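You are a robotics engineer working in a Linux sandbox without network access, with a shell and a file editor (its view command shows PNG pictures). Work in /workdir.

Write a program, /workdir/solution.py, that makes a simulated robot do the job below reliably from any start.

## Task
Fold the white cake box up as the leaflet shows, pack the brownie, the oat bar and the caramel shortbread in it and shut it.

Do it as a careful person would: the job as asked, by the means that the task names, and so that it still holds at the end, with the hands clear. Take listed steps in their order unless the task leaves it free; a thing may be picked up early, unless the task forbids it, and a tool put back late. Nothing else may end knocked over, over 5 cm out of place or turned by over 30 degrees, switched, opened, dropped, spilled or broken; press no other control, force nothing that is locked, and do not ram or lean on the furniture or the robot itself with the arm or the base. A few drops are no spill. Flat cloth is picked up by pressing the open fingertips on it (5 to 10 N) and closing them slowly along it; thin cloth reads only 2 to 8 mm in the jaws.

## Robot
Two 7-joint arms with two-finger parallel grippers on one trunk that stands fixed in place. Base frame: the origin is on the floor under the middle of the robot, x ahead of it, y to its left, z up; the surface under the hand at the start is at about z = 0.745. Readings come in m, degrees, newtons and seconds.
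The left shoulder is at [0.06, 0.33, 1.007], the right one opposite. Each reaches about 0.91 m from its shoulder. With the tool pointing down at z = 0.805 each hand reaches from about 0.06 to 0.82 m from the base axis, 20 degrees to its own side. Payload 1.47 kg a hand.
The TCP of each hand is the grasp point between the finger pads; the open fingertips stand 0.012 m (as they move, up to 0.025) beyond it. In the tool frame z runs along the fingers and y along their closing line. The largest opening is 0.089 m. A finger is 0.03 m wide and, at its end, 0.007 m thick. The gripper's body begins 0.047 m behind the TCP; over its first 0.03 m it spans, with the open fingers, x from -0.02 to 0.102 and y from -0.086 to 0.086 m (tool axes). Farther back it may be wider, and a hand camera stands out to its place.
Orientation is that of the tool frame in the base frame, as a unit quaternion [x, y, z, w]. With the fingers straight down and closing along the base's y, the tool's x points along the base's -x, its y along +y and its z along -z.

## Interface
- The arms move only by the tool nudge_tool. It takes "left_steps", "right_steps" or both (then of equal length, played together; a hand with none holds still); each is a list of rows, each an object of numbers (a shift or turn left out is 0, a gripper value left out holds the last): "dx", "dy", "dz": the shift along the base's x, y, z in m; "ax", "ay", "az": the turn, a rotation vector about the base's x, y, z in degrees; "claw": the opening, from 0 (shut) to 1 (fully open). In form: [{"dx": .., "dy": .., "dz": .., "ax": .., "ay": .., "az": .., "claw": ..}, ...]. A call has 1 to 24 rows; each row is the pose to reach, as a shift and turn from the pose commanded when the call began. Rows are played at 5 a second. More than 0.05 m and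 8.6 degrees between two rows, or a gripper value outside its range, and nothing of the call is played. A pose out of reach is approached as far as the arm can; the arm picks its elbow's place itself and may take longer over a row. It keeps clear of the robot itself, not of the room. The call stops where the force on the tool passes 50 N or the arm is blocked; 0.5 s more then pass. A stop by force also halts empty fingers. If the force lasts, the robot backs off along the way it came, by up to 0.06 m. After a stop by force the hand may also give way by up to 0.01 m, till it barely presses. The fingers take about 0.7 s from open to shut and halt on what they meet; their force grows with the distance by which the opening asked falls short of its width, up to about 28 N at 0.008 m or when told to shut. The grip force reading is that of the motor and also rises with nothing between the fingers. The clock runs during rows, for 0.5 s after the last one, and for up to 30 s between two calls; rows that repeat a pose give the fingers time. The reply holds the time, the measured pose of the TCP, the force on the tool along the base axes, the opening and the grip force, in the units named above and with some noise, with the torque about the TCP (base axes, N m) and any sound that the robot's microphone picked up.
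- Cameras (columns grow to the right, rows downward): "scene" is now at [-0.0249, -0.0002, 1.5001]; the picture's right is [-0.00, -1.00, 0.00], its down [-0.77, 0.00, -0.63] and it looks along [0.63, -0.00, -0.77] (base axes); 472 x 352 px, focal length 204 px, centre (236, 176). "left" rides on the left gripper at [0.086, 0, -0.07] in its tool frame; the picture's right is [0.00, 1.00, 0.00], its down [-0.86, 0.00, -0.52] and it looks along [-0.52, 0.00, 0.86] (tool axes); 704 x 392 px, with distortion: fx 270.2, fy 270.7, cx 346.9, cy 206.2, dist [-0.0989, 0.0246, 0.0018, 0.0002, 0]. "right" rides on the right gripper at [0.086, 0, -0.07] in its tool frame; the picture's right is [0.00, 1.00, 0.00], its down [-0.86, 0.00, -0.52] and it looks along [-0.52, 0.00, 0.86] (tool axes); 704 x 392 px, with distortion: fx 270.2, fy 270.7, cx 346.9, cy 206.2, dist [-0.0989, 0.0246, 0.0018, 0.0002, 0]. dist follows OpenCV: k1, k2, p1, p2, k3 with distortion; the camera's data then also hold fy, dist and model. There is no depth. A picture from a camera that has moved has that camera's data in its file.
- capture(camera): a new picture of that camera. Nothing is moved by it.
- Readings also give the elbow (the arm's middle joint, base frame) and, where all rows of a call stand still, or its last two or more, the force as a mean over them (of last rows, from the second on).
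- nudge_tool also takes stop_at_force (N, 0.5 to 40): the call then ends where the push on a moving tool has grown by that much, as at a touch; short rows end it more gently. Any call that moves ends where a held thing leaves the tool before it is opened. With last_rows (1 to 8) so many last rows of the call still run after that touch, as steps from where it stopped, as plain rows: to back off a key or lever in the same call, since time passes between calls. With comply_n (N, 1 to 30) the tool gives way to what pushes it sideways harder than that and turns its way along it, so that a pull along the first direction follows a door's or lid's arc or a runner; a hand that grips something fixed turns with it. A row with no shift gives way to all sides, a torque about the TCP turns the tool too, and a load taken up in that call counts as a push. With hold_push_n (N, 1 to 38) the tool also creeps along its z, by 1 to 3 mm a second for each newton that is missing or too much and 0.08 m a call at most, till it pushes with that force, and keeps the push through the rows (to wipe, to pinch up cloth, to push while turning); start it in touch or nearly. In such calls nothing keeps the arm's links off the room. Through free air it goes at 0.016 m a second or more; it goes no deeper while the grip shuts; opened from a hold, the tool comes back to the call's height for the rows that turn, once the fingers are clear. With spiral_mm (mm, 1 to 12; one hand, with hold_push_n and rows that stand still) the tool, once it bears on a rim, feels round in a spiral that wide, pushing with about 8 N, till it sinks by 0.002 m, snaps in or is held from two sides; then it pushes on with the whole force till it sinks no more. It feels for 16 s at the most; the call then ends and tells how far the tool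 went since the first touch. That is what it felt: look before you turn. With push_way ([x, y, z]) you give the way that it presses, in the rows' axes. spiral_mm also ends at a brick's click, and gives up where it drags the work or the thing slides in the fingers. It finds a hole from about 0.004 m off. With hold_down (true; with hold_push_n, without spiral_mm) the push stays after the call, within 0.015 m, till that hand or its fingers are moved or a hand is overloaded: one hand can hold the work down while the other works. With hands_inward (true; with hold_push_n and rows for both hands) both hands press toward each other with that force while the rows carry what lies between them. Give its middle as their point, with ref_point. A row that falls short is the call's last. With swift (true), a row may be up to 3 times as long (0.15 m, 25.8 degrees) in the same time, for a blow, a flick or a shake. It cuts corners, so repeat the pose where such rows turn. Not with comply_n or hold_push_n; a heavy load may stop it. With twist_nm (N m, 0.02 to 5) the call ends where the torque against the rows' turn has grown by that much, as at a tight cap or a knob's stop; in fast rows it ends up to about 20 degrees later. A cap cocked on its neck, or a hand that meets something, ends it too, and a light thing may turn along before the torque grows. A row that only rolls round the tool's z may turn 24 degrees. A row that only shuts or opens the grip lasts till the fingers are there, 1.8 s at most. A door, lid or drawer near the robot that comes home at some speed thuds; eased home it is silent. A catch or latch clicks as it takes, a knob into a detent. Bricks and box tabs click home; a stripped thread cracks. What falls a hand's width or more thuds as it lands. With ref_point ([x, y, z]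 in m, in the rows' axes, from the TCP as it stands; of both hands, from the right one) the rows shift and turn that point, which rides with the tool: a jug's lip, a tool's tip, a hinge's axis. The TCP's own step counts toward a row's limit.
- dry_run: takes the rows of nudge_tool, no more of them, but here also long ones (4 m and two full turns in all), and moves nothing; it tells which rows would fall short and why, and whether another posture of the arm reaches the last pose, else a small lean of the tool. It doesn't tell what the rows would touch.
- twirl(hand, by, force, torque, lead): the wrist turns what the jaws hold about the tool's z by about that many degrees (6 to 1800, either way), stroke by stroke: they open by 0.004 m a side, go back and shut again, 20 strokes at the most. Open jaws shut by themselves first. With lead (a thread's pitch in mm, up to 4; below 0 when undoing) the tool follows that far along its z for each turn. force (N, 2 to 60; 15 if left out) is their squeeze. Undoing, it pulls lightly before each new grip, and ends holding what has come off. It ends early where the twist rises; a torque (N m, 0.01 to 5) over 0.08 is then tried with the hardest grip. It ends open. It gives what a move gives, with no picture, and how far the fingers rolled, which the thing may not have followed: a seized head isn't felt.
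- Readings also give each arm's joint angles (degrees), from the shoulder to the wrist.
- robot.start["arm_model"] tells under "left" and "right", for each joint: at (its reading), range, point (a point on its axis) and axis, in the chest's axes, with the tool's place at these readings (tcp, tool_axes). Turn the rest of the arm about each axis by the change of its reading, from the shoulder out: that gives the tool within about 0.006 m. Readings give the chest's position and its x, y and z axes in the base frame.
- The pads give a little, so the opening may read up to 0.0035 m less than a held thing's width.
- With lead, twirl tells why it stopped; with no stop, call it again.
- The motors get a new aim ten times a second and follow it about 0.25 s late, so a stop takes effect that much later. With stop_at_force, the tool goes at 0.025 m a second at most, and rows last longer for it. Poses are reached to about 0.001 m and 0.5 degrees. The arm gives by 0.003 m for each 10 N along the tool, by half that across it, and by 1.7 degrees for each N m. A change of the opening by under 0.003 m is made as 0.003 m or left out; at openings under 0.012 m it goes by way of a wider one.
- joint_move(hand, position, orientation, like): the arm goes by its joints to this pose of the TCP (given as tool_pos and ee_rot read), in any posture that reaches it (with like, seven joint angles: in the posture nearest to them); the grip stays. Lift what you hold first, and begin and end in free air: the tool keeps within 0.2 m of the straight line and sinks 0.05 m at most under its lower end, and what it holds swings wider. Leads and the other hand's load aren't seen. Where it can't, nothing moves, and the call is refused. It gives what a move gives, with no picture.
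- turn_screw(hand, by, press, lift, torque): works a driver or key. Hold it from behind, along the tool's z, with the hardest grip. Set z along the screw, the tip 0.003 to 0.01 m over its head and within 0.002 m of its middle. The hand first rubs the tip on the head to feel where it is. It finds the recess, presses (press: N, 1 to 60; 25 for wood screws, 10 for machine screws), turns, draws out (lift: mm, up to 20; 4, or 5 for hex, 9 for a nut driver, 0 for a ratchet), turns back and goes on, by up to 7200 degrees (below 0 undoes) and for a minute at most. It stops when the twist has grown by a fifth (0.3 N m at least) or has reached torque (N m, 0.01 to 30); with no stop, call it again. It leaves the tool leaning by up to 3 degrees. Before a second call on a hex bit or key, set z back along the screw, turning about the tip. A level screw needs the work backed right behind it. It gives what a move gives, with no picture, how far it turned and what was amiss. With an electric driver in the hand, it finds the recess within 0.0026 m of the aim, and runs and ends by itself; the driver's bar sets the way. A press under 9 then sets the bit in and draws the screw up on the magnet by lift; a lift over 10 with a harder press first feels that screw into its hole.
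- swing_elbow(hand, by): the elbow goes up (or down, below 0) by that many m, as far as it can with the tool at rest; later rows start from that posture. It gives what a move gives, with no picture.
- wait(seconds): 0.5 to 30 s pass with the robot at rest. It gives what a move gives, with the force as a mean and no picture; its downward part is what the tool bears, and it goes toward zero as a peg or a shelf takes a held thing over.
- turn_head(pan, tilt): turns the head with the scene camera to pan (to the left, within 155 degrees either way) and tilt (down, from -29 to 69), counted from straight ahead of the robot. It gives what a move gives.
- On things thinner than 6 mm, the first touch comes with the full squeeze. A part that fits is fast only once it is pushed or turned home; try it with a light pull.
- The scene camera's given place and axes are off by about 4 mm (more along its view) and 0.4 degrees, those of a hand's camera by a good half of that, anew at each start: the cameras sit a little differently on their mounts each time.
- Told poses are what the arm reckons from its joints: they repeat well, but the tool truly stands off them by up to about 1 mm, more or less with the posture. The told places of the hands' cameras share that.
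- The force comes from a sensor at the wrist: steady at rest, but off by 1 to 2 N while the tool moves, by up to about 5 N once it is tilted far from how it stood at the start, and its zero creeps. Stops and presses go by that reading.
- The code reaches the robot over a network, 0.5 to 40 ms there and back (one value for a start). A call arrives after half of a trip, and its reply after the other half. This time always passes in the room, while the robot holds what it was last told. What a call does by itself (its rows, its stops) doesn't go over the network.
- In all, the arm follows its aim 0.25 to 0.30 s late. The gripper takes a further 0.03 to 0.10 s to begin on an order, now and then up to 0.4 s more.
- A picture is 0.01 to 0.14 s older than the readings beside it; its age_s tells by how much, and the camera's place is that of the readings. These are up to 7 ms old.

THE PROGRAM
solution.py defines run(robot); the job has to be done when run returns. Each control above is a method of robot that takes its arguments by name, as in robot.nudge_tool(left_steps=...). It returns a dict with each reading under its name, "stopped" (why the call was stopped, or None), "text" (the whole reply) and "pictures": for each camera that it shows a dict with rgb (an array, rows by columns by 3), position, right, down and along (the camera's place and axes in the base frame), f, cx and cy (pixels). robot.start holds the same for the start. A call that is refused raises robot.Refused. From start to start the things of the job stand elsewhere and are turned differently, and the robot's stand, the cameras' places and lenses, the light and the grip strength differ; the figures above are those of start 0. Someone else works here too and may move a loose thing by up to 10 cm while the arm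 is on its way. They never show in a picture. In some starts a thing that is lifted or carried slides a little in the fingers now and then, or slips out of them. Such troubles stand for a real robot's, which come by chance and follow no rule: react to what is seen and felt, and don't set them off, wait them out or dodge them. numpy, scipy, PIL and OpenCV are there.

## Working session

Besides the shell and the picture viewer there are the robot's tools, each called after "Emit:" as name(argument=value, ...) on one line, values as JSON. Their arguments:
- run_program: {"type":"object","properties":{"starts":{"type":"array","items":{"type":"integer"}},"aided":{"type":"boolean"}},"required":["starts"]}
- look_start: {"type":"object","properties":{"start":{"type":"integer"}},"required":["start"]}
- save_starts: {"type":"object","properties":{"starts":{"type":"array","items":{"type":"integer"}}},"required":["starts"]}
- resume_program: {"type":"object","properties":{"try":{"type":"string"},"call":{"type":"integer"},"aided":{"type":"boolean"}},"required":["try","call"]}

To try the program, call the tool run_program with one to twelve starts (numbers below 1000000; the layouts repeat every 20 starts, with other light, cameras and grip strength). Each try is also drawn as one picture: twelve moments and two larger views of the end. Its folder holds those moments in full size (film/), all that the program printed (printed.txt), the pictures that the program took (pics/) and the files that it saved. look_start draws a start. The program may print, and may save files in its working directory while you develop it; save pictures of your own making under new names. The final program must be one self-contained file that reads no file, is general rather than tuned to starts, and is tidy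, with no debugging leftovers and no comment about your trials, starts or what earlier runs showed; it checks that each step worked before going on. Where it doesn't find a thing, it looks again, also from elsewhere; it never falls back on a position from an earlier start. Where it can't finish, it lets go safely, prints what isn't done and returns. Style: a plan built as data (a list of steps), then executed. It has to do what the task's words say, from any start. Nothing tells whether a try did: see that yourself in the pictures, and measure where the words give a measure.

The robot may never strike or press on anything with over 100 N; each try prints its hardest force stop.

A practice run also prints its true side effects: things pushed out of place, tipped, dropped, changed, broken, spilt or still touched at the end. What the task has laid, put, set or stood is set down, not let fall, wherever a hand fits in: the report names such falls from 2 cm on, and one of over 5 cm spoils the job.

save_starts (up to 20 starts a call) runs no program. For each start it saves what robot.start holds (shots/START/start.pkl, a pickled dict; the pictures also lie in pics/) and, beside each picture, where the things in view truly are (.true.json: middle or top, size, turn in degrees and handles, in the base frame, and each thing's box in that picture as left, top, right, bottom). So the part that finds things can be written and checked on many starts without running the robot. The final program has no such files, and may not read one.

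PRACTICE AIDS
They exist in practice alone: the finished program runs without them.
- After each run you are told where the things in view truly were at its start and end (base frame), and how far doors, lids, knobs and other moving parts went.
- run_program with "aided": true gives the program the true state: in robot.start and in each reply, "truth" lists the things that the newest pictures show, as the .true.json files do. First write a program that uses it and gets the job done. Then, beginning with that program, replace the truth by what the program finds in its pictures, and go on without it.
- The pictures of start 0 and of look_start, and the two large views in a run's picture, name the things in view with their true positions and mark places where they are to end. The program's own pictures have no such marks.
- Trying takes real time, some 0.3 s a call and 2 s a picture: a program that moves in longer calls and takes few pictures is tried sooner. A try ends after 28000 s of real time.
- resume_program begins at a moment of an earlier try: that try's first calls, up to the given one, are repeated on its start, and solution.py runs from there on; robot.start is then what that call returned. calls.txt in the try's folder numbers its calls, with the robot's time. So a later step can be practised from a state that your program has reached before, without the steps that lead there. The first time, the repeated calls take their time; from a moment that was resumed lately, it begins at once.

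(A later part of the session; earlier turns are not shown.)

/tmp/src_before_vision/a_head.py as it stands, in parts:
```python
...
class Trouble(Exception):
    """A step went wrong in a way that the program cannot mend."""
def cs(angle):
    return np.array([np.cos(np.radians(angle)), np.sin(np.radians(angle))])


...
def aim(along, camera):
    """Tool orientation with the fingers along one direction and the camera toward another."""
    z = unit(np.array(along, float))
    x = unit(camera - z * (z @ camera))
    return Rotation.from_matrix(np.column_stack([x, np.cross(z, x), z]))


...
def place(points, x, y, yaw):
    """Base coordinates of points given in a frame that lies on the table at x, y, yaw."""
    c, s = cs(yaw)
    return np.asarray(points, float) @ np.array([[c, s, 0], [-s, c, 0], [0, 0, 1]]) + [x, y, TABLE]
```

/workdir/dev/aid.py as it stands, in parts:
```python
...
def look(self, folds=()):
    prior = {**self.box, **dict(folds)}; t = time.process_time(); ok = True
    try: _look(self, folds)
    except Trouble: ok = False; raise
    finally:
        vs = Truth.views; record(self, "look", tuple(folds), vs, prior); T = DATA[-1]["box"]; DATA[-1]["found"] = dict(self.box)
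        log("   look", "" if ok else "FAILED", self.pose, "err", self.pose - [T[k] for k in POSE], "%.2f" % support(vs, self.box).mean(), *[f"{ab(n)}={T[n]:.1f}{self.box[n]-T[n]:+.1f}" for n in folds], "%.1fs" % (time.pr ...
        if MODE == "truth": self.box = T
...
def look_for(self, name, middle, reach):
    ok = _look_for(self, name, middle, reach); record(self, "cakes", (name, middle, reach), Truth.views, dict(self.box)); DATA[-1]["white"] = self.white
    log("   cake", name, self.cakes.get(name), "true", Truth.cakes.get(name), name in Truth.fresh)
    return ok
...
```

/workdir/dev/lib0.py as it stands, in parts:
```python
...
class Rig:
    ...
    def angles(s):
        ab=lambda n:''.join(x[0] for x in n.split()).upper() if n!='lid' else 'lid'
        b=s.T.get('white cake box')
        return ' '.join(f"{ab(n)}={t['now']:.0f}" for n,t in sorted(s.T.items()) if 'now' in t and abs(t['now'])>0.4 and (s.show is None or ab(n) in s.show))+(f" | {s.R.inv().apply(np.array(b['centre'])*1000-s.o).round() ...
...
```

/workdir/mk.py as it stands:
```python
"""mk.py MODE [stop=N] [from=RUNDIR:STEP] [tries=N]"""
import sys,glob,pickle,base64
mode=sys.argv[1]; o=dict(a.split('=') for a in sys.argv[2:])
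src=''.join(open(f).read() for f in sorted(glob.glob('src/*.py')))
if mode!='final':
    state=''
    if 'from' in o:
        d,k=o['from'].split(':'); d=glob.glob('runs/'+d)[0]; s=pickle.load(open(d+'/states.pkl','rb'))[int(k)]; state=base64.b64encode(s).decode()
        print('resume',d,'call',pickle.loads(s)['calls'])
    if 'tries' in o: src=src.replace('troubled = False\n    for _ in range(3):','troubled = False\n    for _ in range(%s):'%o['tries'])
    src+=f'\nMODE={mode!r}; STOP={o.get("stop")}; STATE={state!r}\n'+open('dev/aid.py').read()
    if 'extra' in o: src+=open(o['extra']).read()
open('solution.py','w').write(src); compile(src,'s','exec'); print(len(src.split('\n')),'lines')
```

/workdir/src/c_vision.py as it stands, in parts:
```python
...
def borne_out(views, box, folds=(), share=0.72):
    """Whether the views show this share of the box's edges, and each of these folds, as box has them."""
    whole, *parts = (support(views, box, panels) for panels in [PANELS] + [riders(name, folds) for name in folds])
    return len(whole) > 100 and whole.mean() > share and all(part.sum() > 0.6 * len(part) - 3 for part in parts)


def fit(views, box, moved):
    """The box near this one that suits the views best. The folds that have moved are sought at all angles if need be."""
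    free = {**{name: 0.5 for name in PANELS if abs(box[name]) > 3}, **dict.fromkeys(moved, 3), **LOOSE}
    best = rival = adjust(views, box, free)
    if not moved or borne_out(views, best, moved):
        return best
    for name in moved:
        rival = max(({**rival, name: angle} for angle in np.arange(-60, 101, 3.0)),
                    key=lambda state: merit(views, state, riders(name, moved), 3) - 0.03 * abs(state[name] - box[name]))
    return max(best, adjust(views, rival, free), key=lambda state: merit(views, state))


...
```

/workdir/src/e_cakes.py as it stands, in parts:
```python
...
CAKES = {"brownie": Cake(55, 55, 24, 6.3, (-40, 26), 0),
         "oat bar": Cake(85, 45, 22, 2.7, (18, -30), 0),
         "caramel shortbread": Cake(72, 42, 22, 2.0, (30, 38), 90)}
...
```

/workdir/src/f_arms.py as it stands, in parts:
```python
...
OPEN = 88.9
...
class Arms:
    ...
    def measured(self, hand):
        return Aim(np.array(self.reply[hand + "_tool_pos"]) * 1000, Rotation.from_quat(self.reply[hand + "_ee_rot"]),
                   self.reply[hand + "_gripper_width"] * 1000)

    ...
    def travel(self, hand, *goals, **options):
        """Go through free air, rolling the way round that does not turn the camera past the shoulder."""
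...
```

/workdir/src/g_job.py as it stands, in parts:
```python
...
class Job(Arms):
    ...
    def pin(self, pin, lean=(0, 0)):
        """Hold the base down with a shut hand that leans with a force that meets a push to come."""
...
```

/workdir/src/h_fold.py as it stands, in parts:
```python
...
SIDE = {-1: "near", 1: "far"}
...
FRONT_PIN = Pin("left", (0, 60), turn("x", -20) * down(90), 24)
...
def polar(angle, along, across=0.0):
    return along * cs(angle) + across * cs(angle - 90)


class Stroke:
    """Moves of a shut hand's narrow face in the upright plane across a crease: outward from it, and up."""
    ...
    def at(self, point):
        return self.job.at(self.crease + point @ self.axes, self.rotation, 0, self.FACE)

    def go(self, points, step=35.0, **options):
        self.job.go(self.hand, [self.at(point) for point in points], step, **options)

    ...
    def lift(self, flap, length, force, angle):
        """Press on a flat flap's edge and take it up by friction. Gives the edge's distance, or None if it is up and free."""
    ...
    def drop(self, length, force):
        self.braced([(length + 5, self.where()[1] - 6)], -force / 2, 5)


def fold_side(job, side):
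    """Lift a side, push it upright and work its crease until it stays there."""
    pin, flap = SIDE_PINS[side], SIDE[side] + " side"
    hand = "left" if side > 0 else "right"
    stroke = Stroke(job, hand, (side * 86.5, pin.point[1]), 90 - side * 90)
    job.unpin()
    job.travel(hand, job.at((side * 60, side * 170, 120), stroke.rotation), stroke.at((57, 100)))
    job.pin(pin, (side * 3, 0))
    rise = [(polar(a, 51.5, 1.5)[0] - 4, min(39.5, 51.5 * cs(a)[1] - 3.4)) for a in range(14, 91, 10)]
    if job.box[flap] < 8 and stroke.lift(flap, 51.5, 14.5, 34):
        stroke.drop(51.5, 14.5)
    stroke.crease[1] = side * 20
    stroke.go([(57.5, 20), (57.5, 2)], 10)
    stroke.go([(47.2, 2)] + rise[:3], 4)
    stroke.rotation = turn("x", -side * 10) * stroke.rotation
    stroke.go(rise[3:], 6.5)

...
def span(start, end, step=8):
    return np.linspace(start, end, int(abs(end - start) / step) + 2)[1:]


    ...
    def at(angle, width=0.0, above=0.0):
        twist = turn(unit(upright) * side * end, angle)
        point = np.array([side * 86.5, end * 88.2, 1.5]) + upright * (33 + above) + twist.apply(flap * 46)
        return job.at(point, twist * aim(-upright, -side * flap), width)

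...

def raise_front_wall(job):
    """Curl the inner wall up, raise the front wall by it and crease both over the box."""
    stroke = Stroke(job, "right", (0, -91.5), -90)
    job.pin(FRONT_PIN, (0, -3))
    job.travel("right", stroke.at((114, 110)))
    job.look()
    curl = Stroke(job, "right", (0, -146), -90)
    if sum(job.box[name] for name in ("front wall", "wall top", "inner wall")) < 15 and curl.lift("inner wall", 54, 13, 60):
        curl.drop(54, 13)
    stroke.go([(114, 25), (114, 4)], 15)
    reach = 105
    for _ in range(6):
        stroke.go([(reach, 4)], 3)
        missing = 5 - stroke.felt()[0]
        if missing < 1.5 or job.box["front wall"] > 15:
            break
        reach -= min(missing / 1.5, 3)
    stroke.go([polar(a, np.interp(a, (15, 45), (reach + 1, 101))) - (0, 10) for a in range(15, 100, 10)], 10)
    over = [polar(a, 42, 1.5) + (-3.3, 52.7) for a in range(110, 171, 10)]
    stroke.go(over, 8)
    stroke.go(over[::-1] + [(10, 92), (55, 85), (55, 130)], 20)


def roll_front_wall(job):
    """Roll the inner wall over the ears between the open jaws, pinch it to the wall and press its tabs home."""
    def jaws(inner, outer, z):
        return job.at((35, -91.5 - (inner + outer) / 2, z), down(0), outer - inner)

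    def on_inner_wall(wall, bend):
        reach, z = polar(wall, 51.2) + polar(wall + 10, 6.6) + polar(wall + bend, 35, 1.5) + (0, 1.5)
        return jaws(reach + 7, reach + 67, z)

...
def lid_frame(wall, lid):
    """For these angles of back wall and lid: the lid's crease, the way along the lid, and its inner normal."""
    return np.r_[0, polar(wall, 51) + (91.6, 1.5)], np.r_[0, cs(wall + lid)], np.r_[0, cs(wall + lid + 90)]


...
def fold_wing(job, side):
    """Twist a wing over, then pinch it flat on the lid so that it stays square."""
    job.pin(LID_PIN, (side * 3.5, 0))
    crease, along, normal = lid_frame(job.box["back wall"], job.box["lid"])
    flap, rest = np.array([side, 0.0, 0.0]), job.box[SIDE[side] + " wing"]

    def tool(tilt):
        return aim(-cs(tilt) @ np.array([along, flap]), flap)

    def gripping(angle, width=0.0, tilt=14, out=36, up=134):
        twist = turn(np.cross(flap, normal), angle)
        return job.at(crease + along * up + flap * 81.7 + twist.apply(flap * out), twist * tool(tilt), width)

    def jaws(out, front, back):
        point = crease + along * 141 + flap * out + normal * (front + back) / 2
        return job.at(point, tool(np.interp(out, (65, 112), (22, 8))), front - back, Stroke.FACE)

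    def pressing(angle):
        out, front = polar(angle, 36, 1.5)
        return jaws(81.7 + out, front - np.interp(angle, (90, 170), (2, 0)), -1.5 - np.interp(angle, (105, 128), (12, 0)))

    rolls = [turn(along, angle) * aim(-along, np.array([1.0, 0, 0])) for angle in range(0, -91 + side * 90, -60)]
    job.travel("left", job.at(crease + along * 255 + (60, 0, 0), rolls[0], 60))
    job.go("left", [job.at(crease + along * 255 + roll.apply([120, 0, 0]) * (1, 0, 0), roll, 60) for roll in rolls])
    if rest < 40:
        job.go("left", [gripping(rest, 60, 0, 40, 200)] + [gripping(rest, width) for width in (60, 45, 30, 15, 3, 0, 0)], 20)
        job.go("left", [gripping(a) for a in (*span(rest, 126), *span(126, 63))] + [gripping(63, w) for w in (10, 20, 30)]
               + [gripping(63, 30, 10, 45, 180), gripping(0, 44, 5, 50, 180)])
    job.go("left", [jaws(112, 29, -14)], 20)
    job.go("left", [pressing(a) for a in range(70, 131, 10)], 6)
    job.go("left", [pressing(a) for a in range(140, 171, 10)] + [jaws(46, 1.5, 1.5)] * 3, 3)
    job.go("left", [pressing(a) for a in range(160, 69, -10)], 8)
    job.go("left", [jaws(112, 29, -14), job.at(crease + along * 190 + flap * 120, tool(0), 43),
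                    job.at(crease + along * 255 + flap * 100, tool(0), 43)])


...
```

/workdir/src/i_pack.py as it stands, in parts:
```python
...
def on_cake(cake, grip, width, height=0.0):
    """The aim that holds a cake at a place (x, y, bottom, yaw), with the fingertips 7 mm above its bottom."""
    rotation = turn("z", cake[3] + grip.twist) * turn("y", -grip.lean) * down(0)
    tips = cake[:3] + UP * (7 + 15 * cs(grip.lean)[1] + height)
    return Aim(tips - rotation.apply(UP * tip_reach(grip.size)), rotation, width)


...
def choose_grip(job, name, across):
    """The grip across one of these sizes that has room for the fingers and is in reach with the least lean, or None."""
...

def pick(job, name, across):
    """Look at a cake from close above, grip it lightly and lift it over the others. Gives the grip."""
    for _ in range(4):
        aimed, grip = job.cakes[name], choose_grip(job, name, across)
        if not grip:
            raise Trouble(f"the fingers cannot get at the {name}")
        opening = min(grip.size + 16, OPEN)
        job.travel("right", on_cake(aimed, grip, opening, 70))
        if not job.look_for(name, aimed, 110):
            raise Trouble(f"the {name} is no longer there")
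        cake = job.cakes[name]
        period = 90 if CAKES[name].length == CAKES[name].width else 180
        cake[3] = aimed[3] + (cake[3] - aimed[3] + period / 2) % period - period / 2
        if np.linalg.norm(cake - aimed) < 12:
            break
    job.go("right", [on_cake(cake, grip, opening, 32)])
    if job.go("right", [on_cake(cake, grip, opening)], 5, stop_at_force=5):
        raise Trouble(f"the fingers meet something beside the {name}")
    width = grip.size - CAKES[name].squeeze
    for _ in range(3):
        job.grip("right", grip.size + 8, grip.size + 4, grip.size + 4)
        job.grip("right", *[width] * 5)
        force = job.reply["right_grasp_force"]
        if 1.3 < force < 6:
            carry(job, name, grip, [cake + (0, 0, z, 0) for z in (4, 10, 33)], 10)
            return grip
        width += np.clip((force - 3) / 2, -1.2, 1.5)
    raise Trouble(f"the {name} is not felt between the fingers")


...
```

```bash
cd /workdir; python3 - <<'E'
import re
p='src/h_fold.py'; s=open(p).read()
a=s.index('def raise_front_wall(job):'); b=s.index('def roll_front_wall(job):')
s=s[:a]+'''def raise_front_wall(job):
    """Curl the inner wall up, grip it and swing the front wall upright with it."""
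    def holding(wall, pitch, width=0.0, out=26.0, aside=0.0):
        reach, z = polar(wall, 51.2) + polar(wall + 8, 6.6) + polar(pitch, out, aside)
        return job.at((0, -91.5 - reach, 1.5 + z), aim(np.r_[0, cs(-pitch)], np.array([1.0, 0, 0])), width)

    def slope():
        return sum(job.box[name] for name in ("front wall", "wall top", "inner wall"))

    job.pin(FRONT_PIN, (0, -3))
    if slope() < 18:
        curl = Stroke(job, "right", (0, -146), -90)
        job.travel("right", curl.at((60, 110)))
        job.look()
        if curl.lift("inner wall", 54, 13, 60):
            curl.drop(54, 13)
        curl.go([(60, 110)])
        job.look({"inner wall": 26})
        if slope() < 18:
            raise Trouble("the inner wall does not stay up")
    wall, pitch = job.box["front wall"], max(slope(), 58)
    aside = 0.45 * (pitch - slope())
    job.travel("right", holding(wall, pitch, 46, 120, aside))
    job.go("right", [holding(wall, pitch, 46 * share, 26 + 6 * share, aside * share) for share in (1, 0.8, 0.6, 0.4, 0.2, 0.07, 0, 0)], 15)
    if not 1.5 < job.measured("right").width < 6:
        raise Trouble("the jaws do not hold the inner wall")
    job.go("right", [holding(a, np.interp(a, (0, 45, 90), (66, 108, 112))) for a in (*span(wall, 90, 6), *span(90, 44))])
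    job.go("right", [holding(44, 84, width) for width in (0, 10, 20, 30)] + [holding(44, 84, 30, 85)], 20)


'''+s[b:]
s=s.replace("51.5 * cs(a)[1] - 3.4)","51.5 * cs(a)[1] - 6.2)")
s=s.replace('''    flap, rest = np.array([side, 0.0, 0.0]), job.box[SIDE[side] + " wing"]
''','''    flap, wing = np.array([side, 0.0, 0.0]), SIDE[side] + " wing"
    rest = job.box[wing]
''')
s=s.replace("out, front = polar(angle, 36, 1.5)","out, front = polar(angle, np.interp(angle, (100, 140), (32, 36)), 1.5)")
s=s.replace('''    if rest < 40:
''','''    if rest < 50:
''')
s=s.replace('''gripping(0, 44, 5, 50, 180)])
    job.go("left", [jaws(112, 29, -14)], 20)
''','''gripping(0, 44, 5, 50, 180)])
        job.look({wing: 61, "back wall": job.box["back wall"], "lid": job.box["lid"]})
        crease, along, normal = lid_frame(job.box["back wall"], job.box["lid"])
    job.go("left", [jaws(114, 26, -14)], 20)
''')
s=s.replace('''    job.go("left", [pressing(a) for a in range(160, 69, -10)], 8)
    job.go("left", [jaws(112, 29, -14), job.at(crease + along * 190 + flap * 120, tool(0), 43),
                    job.at(crease + along * 255 + flap * 100, tool(0), 43)])
''','''    pinched = job.measured("left").width < 10
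    job.go("left", [pressing(a) for a in range(160, 69, -10)], 8)
    job.go("left", [jaws(114, 26, -14), job.at(crease + along * 190 + flap * 120, tool(0), 43),
                    job.at(crease + along * 255 + flap * 100, tool(0), 43)])
    if not pinched:
        raise Trouble(f"the {wing} is not pinched flat")
''')
open(p,'w').write(s)
p='src/c_vision.py'; s=open(p).read()
s=s.replace('''    if not moved or borne_out(views, best, moved):''','''    if not moved or len(moved) > 1 and borne_out(views, best, moved):''')
s=s.replace("The folds that have moved are sought at all angles if need be.","A lone or doubtful fold that has moved is sought at all angles.")
open(p,'w').write(s)
p='src/i_pack.py'; s=open(p).read()
a=s.index('def pick(job'); b=s.index('    if job.go("right", [on_cake(cake, grip, opening)], 5')
s=s[:a]+'''def see_again(job, name, cake):
    """A cake's place now, of its like turns in the one nearest to that of an earlier place."""
    if not job.look_for(name, cake, 110):
        raise Trouble(f"the {name} is no longer there")
    now, period = job.cakes[name], 90 if CAKES[name].length == CAKES[name].width else 180
    now[3] = cake[3] + (now[3] - cake[3] + period / 2) % period - period / 2
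    return now


def approach(job, name, across):
    """Bring the open fingers down close over a cake, which may be moved meanwhile. Gives its place, the grip and the opening."""
    for _ in range(5):
        aimed, grip = job.cakes[name], choose_grip(job, name, across)
        if not grip:
            raise Trouble(f"the fingers cannot get at the {name}")
        opening = min(grip.size + 16, OPEN)
        job.travel("right", on_cake(aimed, grip, opening, 70))
        cake = see_again(job, name, aimed)
        if np.linalg.norm(cake - aimed) < 12:
            job.go("right", [on_cake(cake, grip, opening, 30)])
            if np.linalg.norm((see_again(job, name, cake) - cake)[:2]) < 8:
                job.cakes[name] = cake
                return cake, grip, opening
            job.go("right", [on_cake(cake, grip, opening, 70)])
    raise Trouble(f"the {name} does not lie still")


def pick(job, name, across):
    """Grip a cake lightly and lift it over the others. Gives the grip."""
    cake, grip, opening = approach(job, name, across)
'''+s[b:]
open(p,'w').write(s)
E
python3 mk.py vision && timeout 500 python3 mock.py 480 150 2>&1 | tail -15
```

```text
1564 lines
   trouble the base cannot be held down
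fold the far wing                        t= 911 low= -71 stretch= 496 gap= 270
   trouble the base cannot be held down
fold the near wing                       t= 998 low= -76 stretch= 496 gap= 270
   trouble the base cannot be held down
fold the tuck                            t=1085 low= -74 stretch= 496 gap= 270
    set brownie [440. 176. 748.   0.]
pack the brownie                         t=1161 low=  28 stretch= 627 gap= 225
    set oat bar [498. 120. 748.   0.]
pack the oat bar                         t=1251 low=  80 stretch= 622 gap= 212
    set caramel shortbread [ 742. -217.  753.  -72.]
    set caramel shortbread [510. 188. 748.  90.]
pack the caramel shortbread              t=1327 low=  73 stretch= 622 gap= 198
   trouble the tuck does not go in
shut the lid                             t=1387 low=  29 stretch= 602 gap= 136
```

Emit:
run_program(starts=[73,64,71,78,69,70], aided=true)

```text
start 73: the program ran to its end; ended at 424 s after 255 calls; force stops 0; side effects: none; picture: runs/067_start73/film.png
truly, at the start (base frame, m): white cake box middle [0.467, 0.101, 0.746], turned 11.0 degrees; brownie middle [0.746, -0.17, 0.765], turned 98.0 degrees; white cake box inside top [0.466, 0.103, 0.748], turned 11.0 degrees; oat bar middle [0.657, -0.177, 0.764], turned 91.0 degrees; caramel shortbread middle [0.567, -0.183, 0.764], turned 96.0 degrees; white cake box back wall middle [0.445, 0.216, 0.746], turned to -0.0 degrees (shut 90.0, open 0.0); white cake box left side middle [0.356, 0.08, 0.746], turned to 0.0 degrees (shut 90.0, open 0.0); white cake box left back ear middle [0.335, 0.195, 0.746], turned to 0.0 degrees (shut 90.0, open 0.0); white cake box right side middle [0.577, 0.122, 0.746], turned to 0.0 degrees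 (shut 90.0, open 0.0); white cake box right back ear middle [0.555, 0.237, 0.746], turned to 0.0 degrees (shut 90.0, open 0.0); white cake box front wall middle [0.488, -0.014, 0.746], turned to -0.0 degrees (shut 90.0, open 0.0); white cake box left front ear middle [0.378, -0.035, 0.746], turned to -0.0 degrees (shut 90.0, open 0.0); white cake box wall top middle [0.494, -0.042, 0.746], turned to -0.0 degrees (shut 90.0, open 0.0); white cake box lid middle [0.424, 0.326, 0.746], turned to 0.0 degrees (shut 90.0, open 0.0); white cake box right front ear middle [0.598, 0.007, 0.746], turned to -0.0 degrees (shut 90.0, open 0.0); white cake box left lid wing middle [0.323, 0.311, 0.746], turned to 0.0 degrees (shut 90.0, open 0.0)
truly, at the end (base frame, m): white cake box middle [0.474, 0.151, 0.746], turned 0.0 degrees; brownie middle [0.746, -0.17, 0.765], turned 98.0 degrees; white cake box inside top [0.474, 0.153, 0.748], turned 0.0 degrees; oat bar middle [0.657, -0.177, 0.764], turned 91.0 degrees; caramel shortbread middle [0.567, -0.183, 0.764], turned 96.0 degrees; white cake box right front ear middle [0.535, 0.06, 0.776], turned to 84.3 degrees (shut 90.0, open 0.0); white cake box back wall middle [0.475, 0.269, 0.747], turned to 0.0 degrees (shut 90.0, open 0.0); white cake box inner wall middle [0.473, -0.005, 0.795], turned to 25.0 degrees (shut 90.0, open 0.0); white cake box left back ear middle [0.368, 0.262, 0.771], turned to -39.5 degrees (shut 90.0, open 0.0); white cake box wall top middle [0.474, 0.012, 0.772], turned to 3.6 degrees (shut 90.0, open 0.0); white cake box right back ear middle [0.582, 0.262, 0.77], turned to -37.1 degrees (shut 90.0, open 0.0); white cake box right side middle [0.564, 0.151, 0.772], turned to 82.4 degrees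 (shut 90.0, open 0.0); white cake box front wall middle [0.474, 0.037, 0.759], turned to 28.1 degrees (shut 90.0, open 0.0); white cake box left side middle [0.386, 0.152, 0.772], turned to 86.0 degrees (shut 90.0, open 0.0); white cake box left front ear middle [0.415, 0.06, 0.774], turned to 84.0 degrees (shut 90.0, open 0.0); white cake box lid middle [0.475, 0.381, 0.747], turned to -0.0 degrees (shut 90.0, open 0.0)
truly, parts that move: white cake box back wall turns from 90 (shut) to 0 (open) degrees: -0 at the start, -0 to 0.3 on the way, 0 at the end; white cake box left side turns from 90 (shut) to 0 (open) degrees: 0 at the start, 0 to 161.1 on the way, 86 at the end; white cake box left back ear turns from 90 (shut) to 0 (open) degrees: 0 at the start, -78.2 to 0.1 on the way, -39.5 at the end; white cake box right side turns from 90 (shut) to 0 (open) degrees: 0 at the start, 0 to 160.6 on the way, 82.4 at the end; white cake box right back ear turns from 90 (shut) to 0 (open) degrees: 0 at the start, -76.3 to 0.1 on the way, -37.1 at the end; white cake box front wall turns from 90 (shut) to 0 (open) degrees: -0 at the start, -0.1 to 41.7 on the way, 28.1 at the end; white cake box left front ear turns from 90 (shut) to 0 (open) degrees: -0 at the start, -78.3 to 157.4 on the way, 84 at the end; white cake box wall top turns from 90 (shut) to 0 (open) degrees: -0 at the start, -0 to 15.3 on the way, 3.6 at the end
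roll the front wall over the ears: the jaws do not hold the rolled wall
roll the front wall over the ears: the jaws do not hold the rolled wall
roll the front wall over the ears: the jaws do not hold the rolled wall
FAILED 7 roll the front wall over the ears

start 64: the program ran to its end; ended at 759 s after 457 calls; force stops 0; side effects: none; picture: runs/067_start64/film.png
truly, at the start (base frame, m): white cake box middle [0.561, 0.169, 0.746], turned 14.0 degrees; brownie middle [0.553, -0.327, 0.765], turned -3.0 degrees; white cake box inside top [0.56, 0.171, 0.748], turned 14.0 degrees; oat bar middle [0.565, -0.238, 0.764], turned -10.0 degrees; caramel shortbread middle [0.577, -0.149, 0.764], turned -5.0 degrees; white cake box left side middle [0.452, 0.142, 0.746], turned to 0.0 degrees (shut 90.0, open 0.0); white cake box left back ear middle [0.424, 0.256, 0.746], turned to 0.0 degrees (shut 90.0, open 0.0); white cake box left front ear middle [0.481, 0.028, 0.746], turned to -0.0 degrees (shut 90.0, open 0.0); white cake box back wall middle [0.532, 0.283, 0.746], turned to -0.0 degrees (shut 90.0, open 0.0); serving slate middle [0.565, -0.238, 0.749], turned -7.0 degrees; white cake box front wall middle [0.589, 0.056, 0.746], turned to -0.0 degrees (shut 90.0, open 0.0); white cake box left lid wing middle [0.406, 0.37, 0.746], turned to 0.0 degrees (shut 90.0, open 0.0); white cake box wall top middle [0.596, 0.028, 0.746], turned to -0.0 degrees (shut 90.0, open 0.0); white cake box lid middle [0.505, 0.392, 0.746], turned to 0.0 degrees (shut 90.0, open 0.0); white cake box inner wall middle [0.603, 0.0, 0.746], turned to 0.0 degrees (shut 90.0, open 0.0); white cake box right side middle [0.67, 0.197, 0.746], turned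 to 0.0 degrees (shut 90.0, open 0.0)
truly, at the end (base frame, m): white cake box middle [0.483, 0.145, 0.746], turned 0.0 degrees; white cake box wall top middle [0.483, 0.057, 0.798], turned to 77.4 degrees (shut 90.0, open 0.0); white cake box lid flap middle [0.483, 0.064, 0.776], turned to 89.4 degrees (shut 90.0, open 0.0); white cake box front wall middle [0.483, 0.054, 0.772], turned to 89.6 degrees (shut 90.0, open 0.0); white cake box inner wall middle [0.483, 0.061, 0.774], turned to 101.6 degrees (shut 90.0, open 0.0); white cake box back wall middle [0.482, 0.237, 0.772], turned to 89.5 degrees (shut 90.0, open 0.0); white cake box right front ear middle [0.54, 0.057, 0.772], turned to 89.6 degrees (shut 90.0, open 0.0); white cake box right back ear middle [0.541, 0.234, 0.772], turned to 89.6 degrees (shut 90.0, open 0.0); white cake box lid middle [0.483, 0.151, 0.797], turned to 90.7 degrees (shut 90.0, open 0.0); white cake box left lid wing middle [0.401, 0.147, 0.777], turned to 90.6 degrees (shut 90.0, open 0.0); white cake box right lid wing middle [0.564, 0.148, 0.777], turned to 91.7 degrees (shut 90.0, open 0.0); white cake box left side middle [0.396, 0.145, 0.772], turned to 89.2 degrees (shut 90.0, open 0.0); white cake box right side middle [0.569, 0.146, 0.772], turned to 89.2 degrees (shut 90.0, open 0.0); serving slate middle [0.565, -0.238, 0.749], turned -7.0 degrees; cake box leaflet middle [0.872, 0.146, 0.878], turned -80.0 degrees
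truly, parts that move: white cake box left side turns from 90 (shut) to 0 (open) degrees: 0 at the start, -1.9 to 161.1 on the way, 89.2 at the end; white cake box left back ear turns from 90 (shut) to 0 (open) degrees: 0 at the start, -78 to 156.5 on the way, 90 at the end; white cake box left front ear turns from 90 (shut) to 0 (open) degrees: -0 at the start, -78.1 to 158.2 on the way, 89.6 at the end; white cake box back wall turns from 90 (shut) to 0 (open) degrees: -0 at the start, -0.5 to 90.5 on the way, 89.5 at the end; white cake box front wall turns from 90 (shut) to 0 (open) degrees: -0 at the start, -0.1 to 90.6 on the way, 89.6 at the end; white cake box left lid wing turns from 90 (shut) to 0 (open) degrees: 0 at the start, -0.3 to 172 on the way, 90.6 at the end; white cake box wall top turns from 90 (shut) to 0 (open) degrees: -0 at the start, -0 to 79.6 on the way, 77.4 at the end; white cake box lid turns from 90 (shut) to 0 (open) degrees: 0 at the start, -0.4 to 90.7 on the way, 90.7 at the end
END None

start 71: the program ran to its end; ended at 425 s after 254 calls; force stops 0; side effects: none; picture: runs/067_start71/film.png
truly, at the start (base frame, m): white cake box middle [0.521, 0.221, 0.746], turned -7.0 degrees; brownie middle [0.682, -0.188, 0.765], turned 55.0 degrees; white cake box inside top [0.521, 0.222, 0.748], turned -7.0 degrees; oat bar middle [0.611, -0.132, 0.764], turned 48.0 degrees; caramel shortbread middle [0.541, -0.075, 0.764], turned 53.0 degrees; white cake box left front ear middle [0.395, 0.119, 0.746], turned to -0.0 degrees (shut 90.0, open 0.0); white cake box left side middle [0.41, 0.235, 0.746], turned to 0.0 degrees (shut 90.0, open 0.0); white cake box front wall middle [0.506, 0.104, 0.746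], turned to -0.0 degrees (shut 90.0, open 0.0); white cake box wall top middle [0.502, 0.076, 0.746], turned to -0.0 degrees (shut 90.0, open 0.0); white cake box inner wall middle [0.499, 0.048, 0.746], turned to 0.0 degrees (shut 90.0, open 0.0); white cake box left back ear middle [0.425, 0.351, 0.746], turned to 0.0 degrees (shut 90.0, open 0.0); white cake box right front ear middle [0.617, 0.09, 0.746], turned to -0.0 degrees (shut 90.0, open 0.0); white cake box back wall middle [0.536, 0.337, 0.746], turned to -0.0 degrees (shut 90.0, open 0.0); white cake box right side middle [0.632, 0.206, 0.746], turned to 0.0 degrees (shut 90.0, open 0.0); serving slate middle [0.611, -0.132, 0.749], turned 51.0 degrees; white cake box right back ear middle [0.647, 0.322, 0.746], turned to 0.0 degrees (shut 90.0, open 0.0)
truly, at the end (base frame, m): white cake box middle [0.425, 0.196, 0.746], turned 0.0 degrees; brownie middle [0.682, -0.188, 0.765], turned 55.0 degrees; white cake box inside top [0.425, 0.198, 0.748], turned 0.0 degrees; oat bar middle [0.611, -0.132, 0.764], turned 48.0 degrees; caramel shortbread middle [0.541, -0.075, 0.764], turned 53.0 degrees; white cake box right front ear middle [0.484, 0.105, 0.774], turned to 84.6 degrees (shut 90.0, open 0.0); white cake box back wall middle [0.425, 0.314, 0.747], turned to 0.0 degrees (shut 90.0, open 0.0); white cake box inner wall middle [0.425, 0.04, 0.796], turned to 24.7 degrees (shut 90.0, open 0.0); white cake box left back ear middle [0.319, 0.307, 0.771], turned to -39.2 degrees (shut 90.0, open 0.0); white cake box wall top middle [0.425, 0.057, 0.773], turned to 2.3 degrees (shut 90.0, open 0.0); white cake box right back ear middle [0.531, 0.307, 0.771], turned to -38.7 degrees (shut 90.0,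 open 0.0); white cake box front wall middle [0.425, 0.082, 0.759], turned to 29.0 degrees (shut 90.0, open 0.0); white cake box right side middle [0.513, 0.196, 0.772], turned to 85.6 degrees (shut 90.0, open 0.0); white cake box left side middle [0.337, 0.196, 0.772], turned to 86.6 degrees (shut 90.0, open 0.0); white cake box left front ear middle [0.366, 0.105, 0.774], turned to 83.8 degrees (shut 90.0, open 0.0); white cake box lid middle [0.425, 0.426, 0.747], turned to -0.0 degrees (shut 90.0, open 0.0)
truly, parts that move: white cake box left front ear turns from 90 (shut) to 0 (open) degrees: -0 at the start, -77.9 to 156 on the way, 83.8 at the end; white cake box left side turns from 90 (shut) to 0 (open) degrees: 0 at the start, -0.7 to 161.1 on the way, 86.6 at the end; white cake box front wall turns from 90 (shut) to 0 (open) degrees: -0 at the start, -0.1 to 44.6 on the way, 29 at the end; white cake box wall top turns from 90 (shut) to 0 (open) degrees: -0 at the start, -0 to 15.1 on the way, 2.3 at the end; white cake box inner wall turns from 90 (shut) to 0 (open) degrees: 0 at the start, 0 to 54.3 on the way, 24.7 at the end; white cake box left back ear turns from 90 (shut) to 0 (open) degrees: 0 at the start, -77.9 to 0.2 on the way, -39.2 at the end; white cake box right front ear turns from 90 (shut) to 0 (open) degrees: -0 at the start, -76.8 to 90.4 on the way, 84.6 at the end; white cake box back wall turns from 90 (shut) to 0 (open) degrees: -0 at the start, -0 to 0.4 on the way, 0 at the end
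roll the front wall over the ears: the jaws do not hold the rolled wall
roll the front wall over the ears: the jaws do not hold the rolled wall
roll the front wall over the ears: the jaws do not hold the rolled wall
FAILED 7 roll the front wall over the ears

start 78: the program ran to its end; ended at 417 s after 251 calls; force stops 0; side effects: none; picture: runs/067_start78/film.png
truly, at the start (base frame, m): white cake box middle [0.53, 0.135, 0.746], turned 11.0 degrees; brownie middle [0.585, -0.178, 0.765], turned -158.0 degrees; white cake box inside top [0.529, 0.137, 0.748], turned 11.0 degrees; oat bar middle [0.613, -0.264, 0.764], turned -165.0 degrees; caramel shortbread middle [0.641, -0.349, 0.764], turned -160.0 degrees; white cake box left side middle [0.419, 0.114, 0.746], turned to 0.0 degrees (shut 90.0, open 0.0); white cake box left front ear middle [0.441, -0.001, 0.746], turned to -0.0 degrees (shut 90.0, open 0.0); white cake box left back ear middle [0.398, 0.229, 0.746], turned to 0.0 degrees (shut 90.0, open 0.0); white cake box front wall middle [0.551, 0.02, 0.746], turned to -0.0 degrees (shut 90.0, open 0.0); white cake box wall top middle [0.557, -0.008, 0.746], turned to -0.0 degrees (shut 90.0, open 0.0); white cake box back wall middle [0.508, 0.25, 0.746], turned to -0.0 degrees (shut 90.0, open 0.0); white cake box inner wall middle [0.562, -0.036, 0.746], turned to 0.0 degrees (shut 90.0, open 0.0); serving slate middle [0.613, -0.264, 0.749], turned -162.0 degrees; white cake box left lid wing middle [0.386, 0.345, 0.746], turned to 0.0 degrees (shut 90.0, open 0.0); white cake box right side middle [0.64, 0.156, 0.746], turned to 0.0 degrees (shut 90.0, open 0.0); white cake box right front ear middle [0.661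, 0.04, 0.746], turned to -0.0 degrees (shut 90.0, open 0.0)
truly, at the end (base frame, m): white cake box middle [0.47, 0.158, 0.746], turned 1.0 degrees; brownie middle [0.585, -0.178, 0.765], turned -158.0 degrees; white cake box inside top [0.47, 0.159, 0.748], turned 1.0 degrees; oat bar middle [0.613, -0.264, 0.764], turned -165.0 degrees; white cake box right front ear middle [0.532, 0.067, 0.775], turned to 84.4 degrees (shut 90.0, open 0.0); white cake box back wall middle [0.468, 0.275, 0.746], turned to 0.0 degrees (shut 90.0, open 0.0); white cake box inner wall middle [0.472, 0.003, 0.797], turned to 26.8 degrees (shut 90.0, open 0.0); white cake box left back ear middle [0.362, 0.266, 0.771], turned to -39.8 degrees (shut 90.0, open 0.0); white cake box wall top middle [0.472, 0.019, 0.774], turned to 1.0 degrees (shut 90.0, open 0.0); white cake box right back ear middle [0.575, 0.27, 0.77], turned to -37.8 degrees (shut 90.0, open 0.0); white cake box front wall middle [0.472, 0.044, 0.759], turned to 30.2 degrees (shut 90.0, open 0.0); white cake box right side middle [0.559, 0.159, 0.772], turned to 83.4 degrees (shut 90.0, open 0.0); white cake box left side middle [0.382, 0.156, 0.772], turned to 86.6 degrees (shut 90.0, open 0.0); white cake box left front ear middle [0.412, 0.066, 0.774], turned to 84.8 degrees (shut 90.0, open 0.0); white cake box lid middle [0.466, 0.387, 0.746], turned to -0.0 degrees (shut 90.0, open 0.0); white cake box left lid wing middle [0.364, 0.388, 0.747], turned to 0.1 degrees (shut 90.0, open 0.0)
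truly, parts that move: white cake box left side turns from 90 (shut) to 0 (open) degrees: 0 at the start, 0 to 161.3 on the way, 86.6 at the end; white cake box left front ear turns from 90 (shut) to 0 (open) degrees: -0 at the start, -78.8 to 157 on the way, 84.8 at the end; white cake box left back ear turns from 90 (shut) to 0 (open) degrees: 0 at the start, -78.8 to 0.1 on the way, -39.8 at the end; white cake box front wall turns from 90 (shut) to 0 (open) degrees: -0 at the start, -0 to 46.3 on the way, 30.2 at the end; white cake box wall top turns from 90 (shut) to 0 (open) degrees: -0 at the start, -0 to 10.1 on the way, 1 at the end; white cake box back wall turns from 90 (shut) to 0 (open) degrees: -0 at the start, -0 to 0.3 on the way, 0 at the end; white cake box inner wall turns from 90 (shut) to 0 (open) degrees: 0 at the start, 0 to 49.1 on the way, 26.8 at the end; white cake box left lid wing turns from 90 (shut) to 0 (open) degrees: 0 at the start, 0 to 0.1 on the way, 0.1 at the end
roll the front wall over the ears: the jaws do not hold the rolled wall
roll the front wall over the ears: the jaws do not hold the rolled wall
roll the front wall over the ears: the jaws do not hold the rolled wall
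FAILED 7 roll the front wall over the ears

start 69: the program ran to its end; ended at 870 s after 531 calls; force stops 0; side effects: none; picture: runs/067_start69/film.png
truly, at the start (base frame, m): white cake box middle [0.45, 0.085, 0.746], turned 1.0 degrees; brownie middle [0.52, -0.225, 0.765], turned -96.0 degrees; white cake box inside top [0.45, 0.087, 0.748], turned 1.0 degrees; oat bar middle [0.609, -0.241, 0.764], turned -103.0 degrees; caramel shortbread middle [0.697, -0.258, 0.764], turned -98.0 degrees; white cake box back wall middle [0.448, 0.202, 0.746], turned to -0.0 degrees (shut 90.0, open 0.0); white cake box left side middle [0.338, 0.083, 0.746], turned to -0.0 degrees (shut 90.0, open 0.0); white cake box right side middle [0.563, 0.087, 0.746], turned to 0.0 degrees (shut 90.0, open 0.0); white cake box left back ear middle [0.336, 0.2, 0.746], turned to 0.0 degrees (shut 90.0, open 0.0); white cake box right back ear middle [0.56, 0.204, 0.746], turned to 0.0 degrees (shut 90.0, open 0.0); white cake box front wall middle [0.453, -0.032, 0.746], turned to -0.0 degrees (shut 90.0, open 0.0); white cake box wall top middle [0.453, -0.061, 0.746], turned to -0.0 degrees (shut 90.0, open 0.0); white cake box left front ear middle [0.341, -0.035, 0.746], turned to -0.0 degrees (shut 90.0, open 0.0); white cake box lid middle [0.446, 0.314, 0.746], turned to 0.0 degrees (shut 90.0, open 0.0); white cake box right front ear middle [0.565, -0.03, 0.746], turned to -0.0 degrees (shut 90.0, open 0.0); white cake box inner wall middle [0.454, -0.09, 0.746], turned to 0.0 degrees (shut 90.0, open 0.0)
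truly, at the end (base frame, m): white cake box middle [0.481, 0.145, 0.746], turned -1.0 degrees; white cake box wall top middle [0.479, 0.056, 0.798], turned to 77.5 degrees (shut 90.0, open 0.0); white cake box front wall middle [0.479, 0.053, 0.772], turned to 89.6 degrees (shut 90.0, open 0.0); white cake box lid flap middle [0.479, 0.064, 0.775], turned to 89.8 degrees (shut 90.0, open 0.0); white cake box inner wall middle [0.479, 0.06, 0.774], turned to 101.5 degrees (shut 90.0, open 0.0); white cake box back wall middle [0.483, 0.237, 0.772], turned to 90.0 degrees (shut 90.0, open 0.0); white cake box right front ear middle [0.537, 0.056, 0.772], turned to 89.6 degrees (shut 90.0, open 0.0); white cake box right back ear middle [0.541, 0.232, 0.772], turned to 89.6 degrees (shut 90.0, open 0.0); white cake box lid middle [0.481, 0.15, 0.797], turned to 90.5 degrees (shut 90.0, open 0.0); white cake box right lid wing middle [0.563, 0.145, 0.777], turned to 90.0 degrees (shut 90.0, open 0.0); white cake box left lid wing middle [0.399, 0.148, 0.777], turned to 90.8 degrees (shut 90.0, open 0.0); white cake box right side middle [0.568, 0.143, 0.772], turned to 89.2 degrees (shut 90.0, open 0.0); white cake box left side middle [0.394, 0.147, 0.772], turned to 89.2 degrees (shut 90.0, open 0.0); serving slate middle [0.609, -0.241, 0.749], turned -100.0 degrees; cake box leaflet middle [0.843, 0.228, 0.878], turned -88.0 degrees
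truly, parts that move: white cake box back wall turns from 90 (shut) to 0 (open) degrees: -0 at the start, -0.7 to 90.5 on the way, 90 at the end; white cake box left side turns from 90 (shut) to 0 (open) degrees: -0 at the start, -0 to 161.3 on the way, 89.2 at the end; white cake box right side turns from 90 (shut) to 0 (open) degrees: 0 at the start, 0 to 160.6 on the way, 89.2 at the end; white cake box left back ear turns from 90 (shut) to 0 (open) degrees: 0 at the start, -78.5 to 154.6 on the way, 90 at the end; white cake box right back ear turns from 90 (shut) to 0 (open) degrees: 0 at the start, -76.3 to 130.7 on the way, 89.6 at the end; white cake box front wall turns from 90 (shut) to 0 (open) degrees: -0 at the start, -0.1 to 90.6 on the way, 89.6 at the end; white cake box wall top turns from 90 (shut) to 0 (open) degrees: -0 at the start, -0 to 79.9 on the way, 77.5 at the end; white cake box left front ear turns from 90 (shut) to 0 (open) degrees: -0 at the start, -78.6 to 157.2 on the way, 89.6 at the end
raise the front wall: the box is not seen as it should be
raise the front wall: the box is not seen as it should be
fold the far back ear in: the far back ear stands at 84 degrees
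END None

start 70: the program ran to its end; ended at 673 s after 428 calls; force stops 0; side effects: oat bar was let fall 3 cm into its place; picture: runs/067_start70/film.png
truly, at the start (base frame, m): white cake box middle [0.496, -0.081, 0.746], turned 4.0 degrees; brownie middle [0.832, -0.34, 0.765], turned 86.0 degrees; white cake box inside top [0.495, -0.079, 0.748], turned 4.0 degrees; oat bar middle [0.743, -0.327, 0.764], turned 79.0 degrees; caramel shortbread middle [0.653, -0.314, 0.764], turned 84.0 degrees; white cake box back wall middle [0.488, 0.036, 0.746], turned to -0.0 degrees (shut 90.0, open 0.0); white cake box left back ear middle [0.376, 0.028, 0.746], turned to 0.0 degrees (shut 90.0, open 0.0); white cake box lid middle [0.48, 0.148, 0.746], turned to 0.0 degrees (shut 90.0, open 0.0); white cake box left lid wing middle [0.378, 0.144, 0.746], turned to 0.0 degrees (shut 90.0, open 0.0); white cake box right back ear middle [0.599, 0.043, 0.746], turned to 0.0 degrees (shut 90.0, open 0.0); white cake box left side middle [0.384, -0.089, 0.746], turned to 0.0 degrees (shut 90.0, open 0.0); white cake box right lid wing middle [0.581, 0.158, 0.746], turned to 0.0 degrees (shut 90.0, open 0.0); white cake box right side middle [0.608, -0.073, 0.746], turned to 0.0 degrees (shut 90.0, open 0.0); white cake box lid flap middle [0.473, 0.255, 0.746], turned to 0.0 degrees (shut 90.0, open 0.0); white cake box front wall middle [0.504, -0.198, 0.746], turned to -0.0 degrees (shut 90.0, open 0.0); white cake box left front ear middle [0.392, -0.206, 0.746], turned to -0.0 degrees (shut 90.0, open 0.0)
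truly, at the end (base frame, m): white cake box middle [0.489, 0.157, 0.746], turned 1.0 degrees; brownie middle [0.448, 0.18, 0.76], turned 91.0 degrees; white cake box inside top [0.489, 0.159, 0.748], turned 1.0 degrees; oat bar middle [0.712, -0.287, 0.764], turned 67.0 degrees; caramel shortbread middle [0.653, -0.314, 0.764], turned 84.0 degrees; white cake box lid flap middle [0.484, 0.422, 0.907], turned to 49.9 degrees (shut 90.0, open 0.0); serving slate middle [0.743, -0.327, 0.749], turned 82.0 degrees; white cake box lid middle [0.486, 0.358, 0.829], turned to 10.5 degrees (shut 90.0, open 0.0); white cake box left lid wing middle [0.404, 0.346, 0.847], turned to 90.3 degrees (shut 90.0, open 0.0); white cake box right lid wing middle [0.567, 0.349, 0.847], turned to 90.7 degrees (shut 90.0, open 0.0); white cake box back wall middle [0.487, 0.271, 0.76], turned to 30.6 degrees (shut 90.0, open 0.0); white cake box left back ear middle [0.429, 0.246, 0.773], turned to 85.6 degrees (shut 90.0, open 0.0); white cake box right back ear middle [0.546, 0.248, 0.773], turned to 85.7 degrees (shut 90.0, open 0.0); white cake box right front ear middle [0.548, 0.07, 0.773], turned to 89.6 degrees (shut 90.0, open 0.0); white cake box left side middle [0.402, 0.156, 0.772], turned to 88.6 degrees (shut 90.0, open 0.0); white cake box right side middle [0.576, 0.159, 0.772], turned to 88.6 degrees (shut 90.0, open 0.0)
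truly, parts that move: white cake box back wall turns from 90 (shut) to 0 (open) degrees: -0 at the start, -0.9 to 87.6 on the way, 30.6 at the end; white cake box left back ear turns from 90 (shut) to 0 (open) degrees: 0 at the start, -78.6 to 156.2 on the way, 85.6 at the end; white cake box lid turns from 90 (shut) to 0 (open) degrees: 0 at the start, -0.4 to 36.6 on the way, 10.5 at the end; white cake box left lid wing turns from 90 (shut) to 0 (open) degrees: 0 at the start, -0.3 to 172 on the way, 90.3 at the end; white cake box right back ear turns from 90 (shut) to 0 (open) degrees: 0 at the start, -76.4 to 89.4 on the way, 85.7 at the end; white cake box left side turns from 90 (shut) to 0 (open) degrees: 0 at the start, 0 to 161.2 on the way, 88.6 at the end; white cake box right lid wing turns from 90 (shut) to 0 (open) degrees: 0 at the start, 0 to 172 on the way, 90.7 at the end; white cake box right side turns from 90 (shut) to 0 (open) degrees: 0 at the start, 0 to 160.6 on the way, 88.6 at the end
pack the oat bar: the oat bar has slipped out of the fingers
pack the oat bar: the fingers meet something beside the oat bar
pack the oat bar: the fingers meet something beside the oat bar
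FAILED 17 pack the oat bar
```

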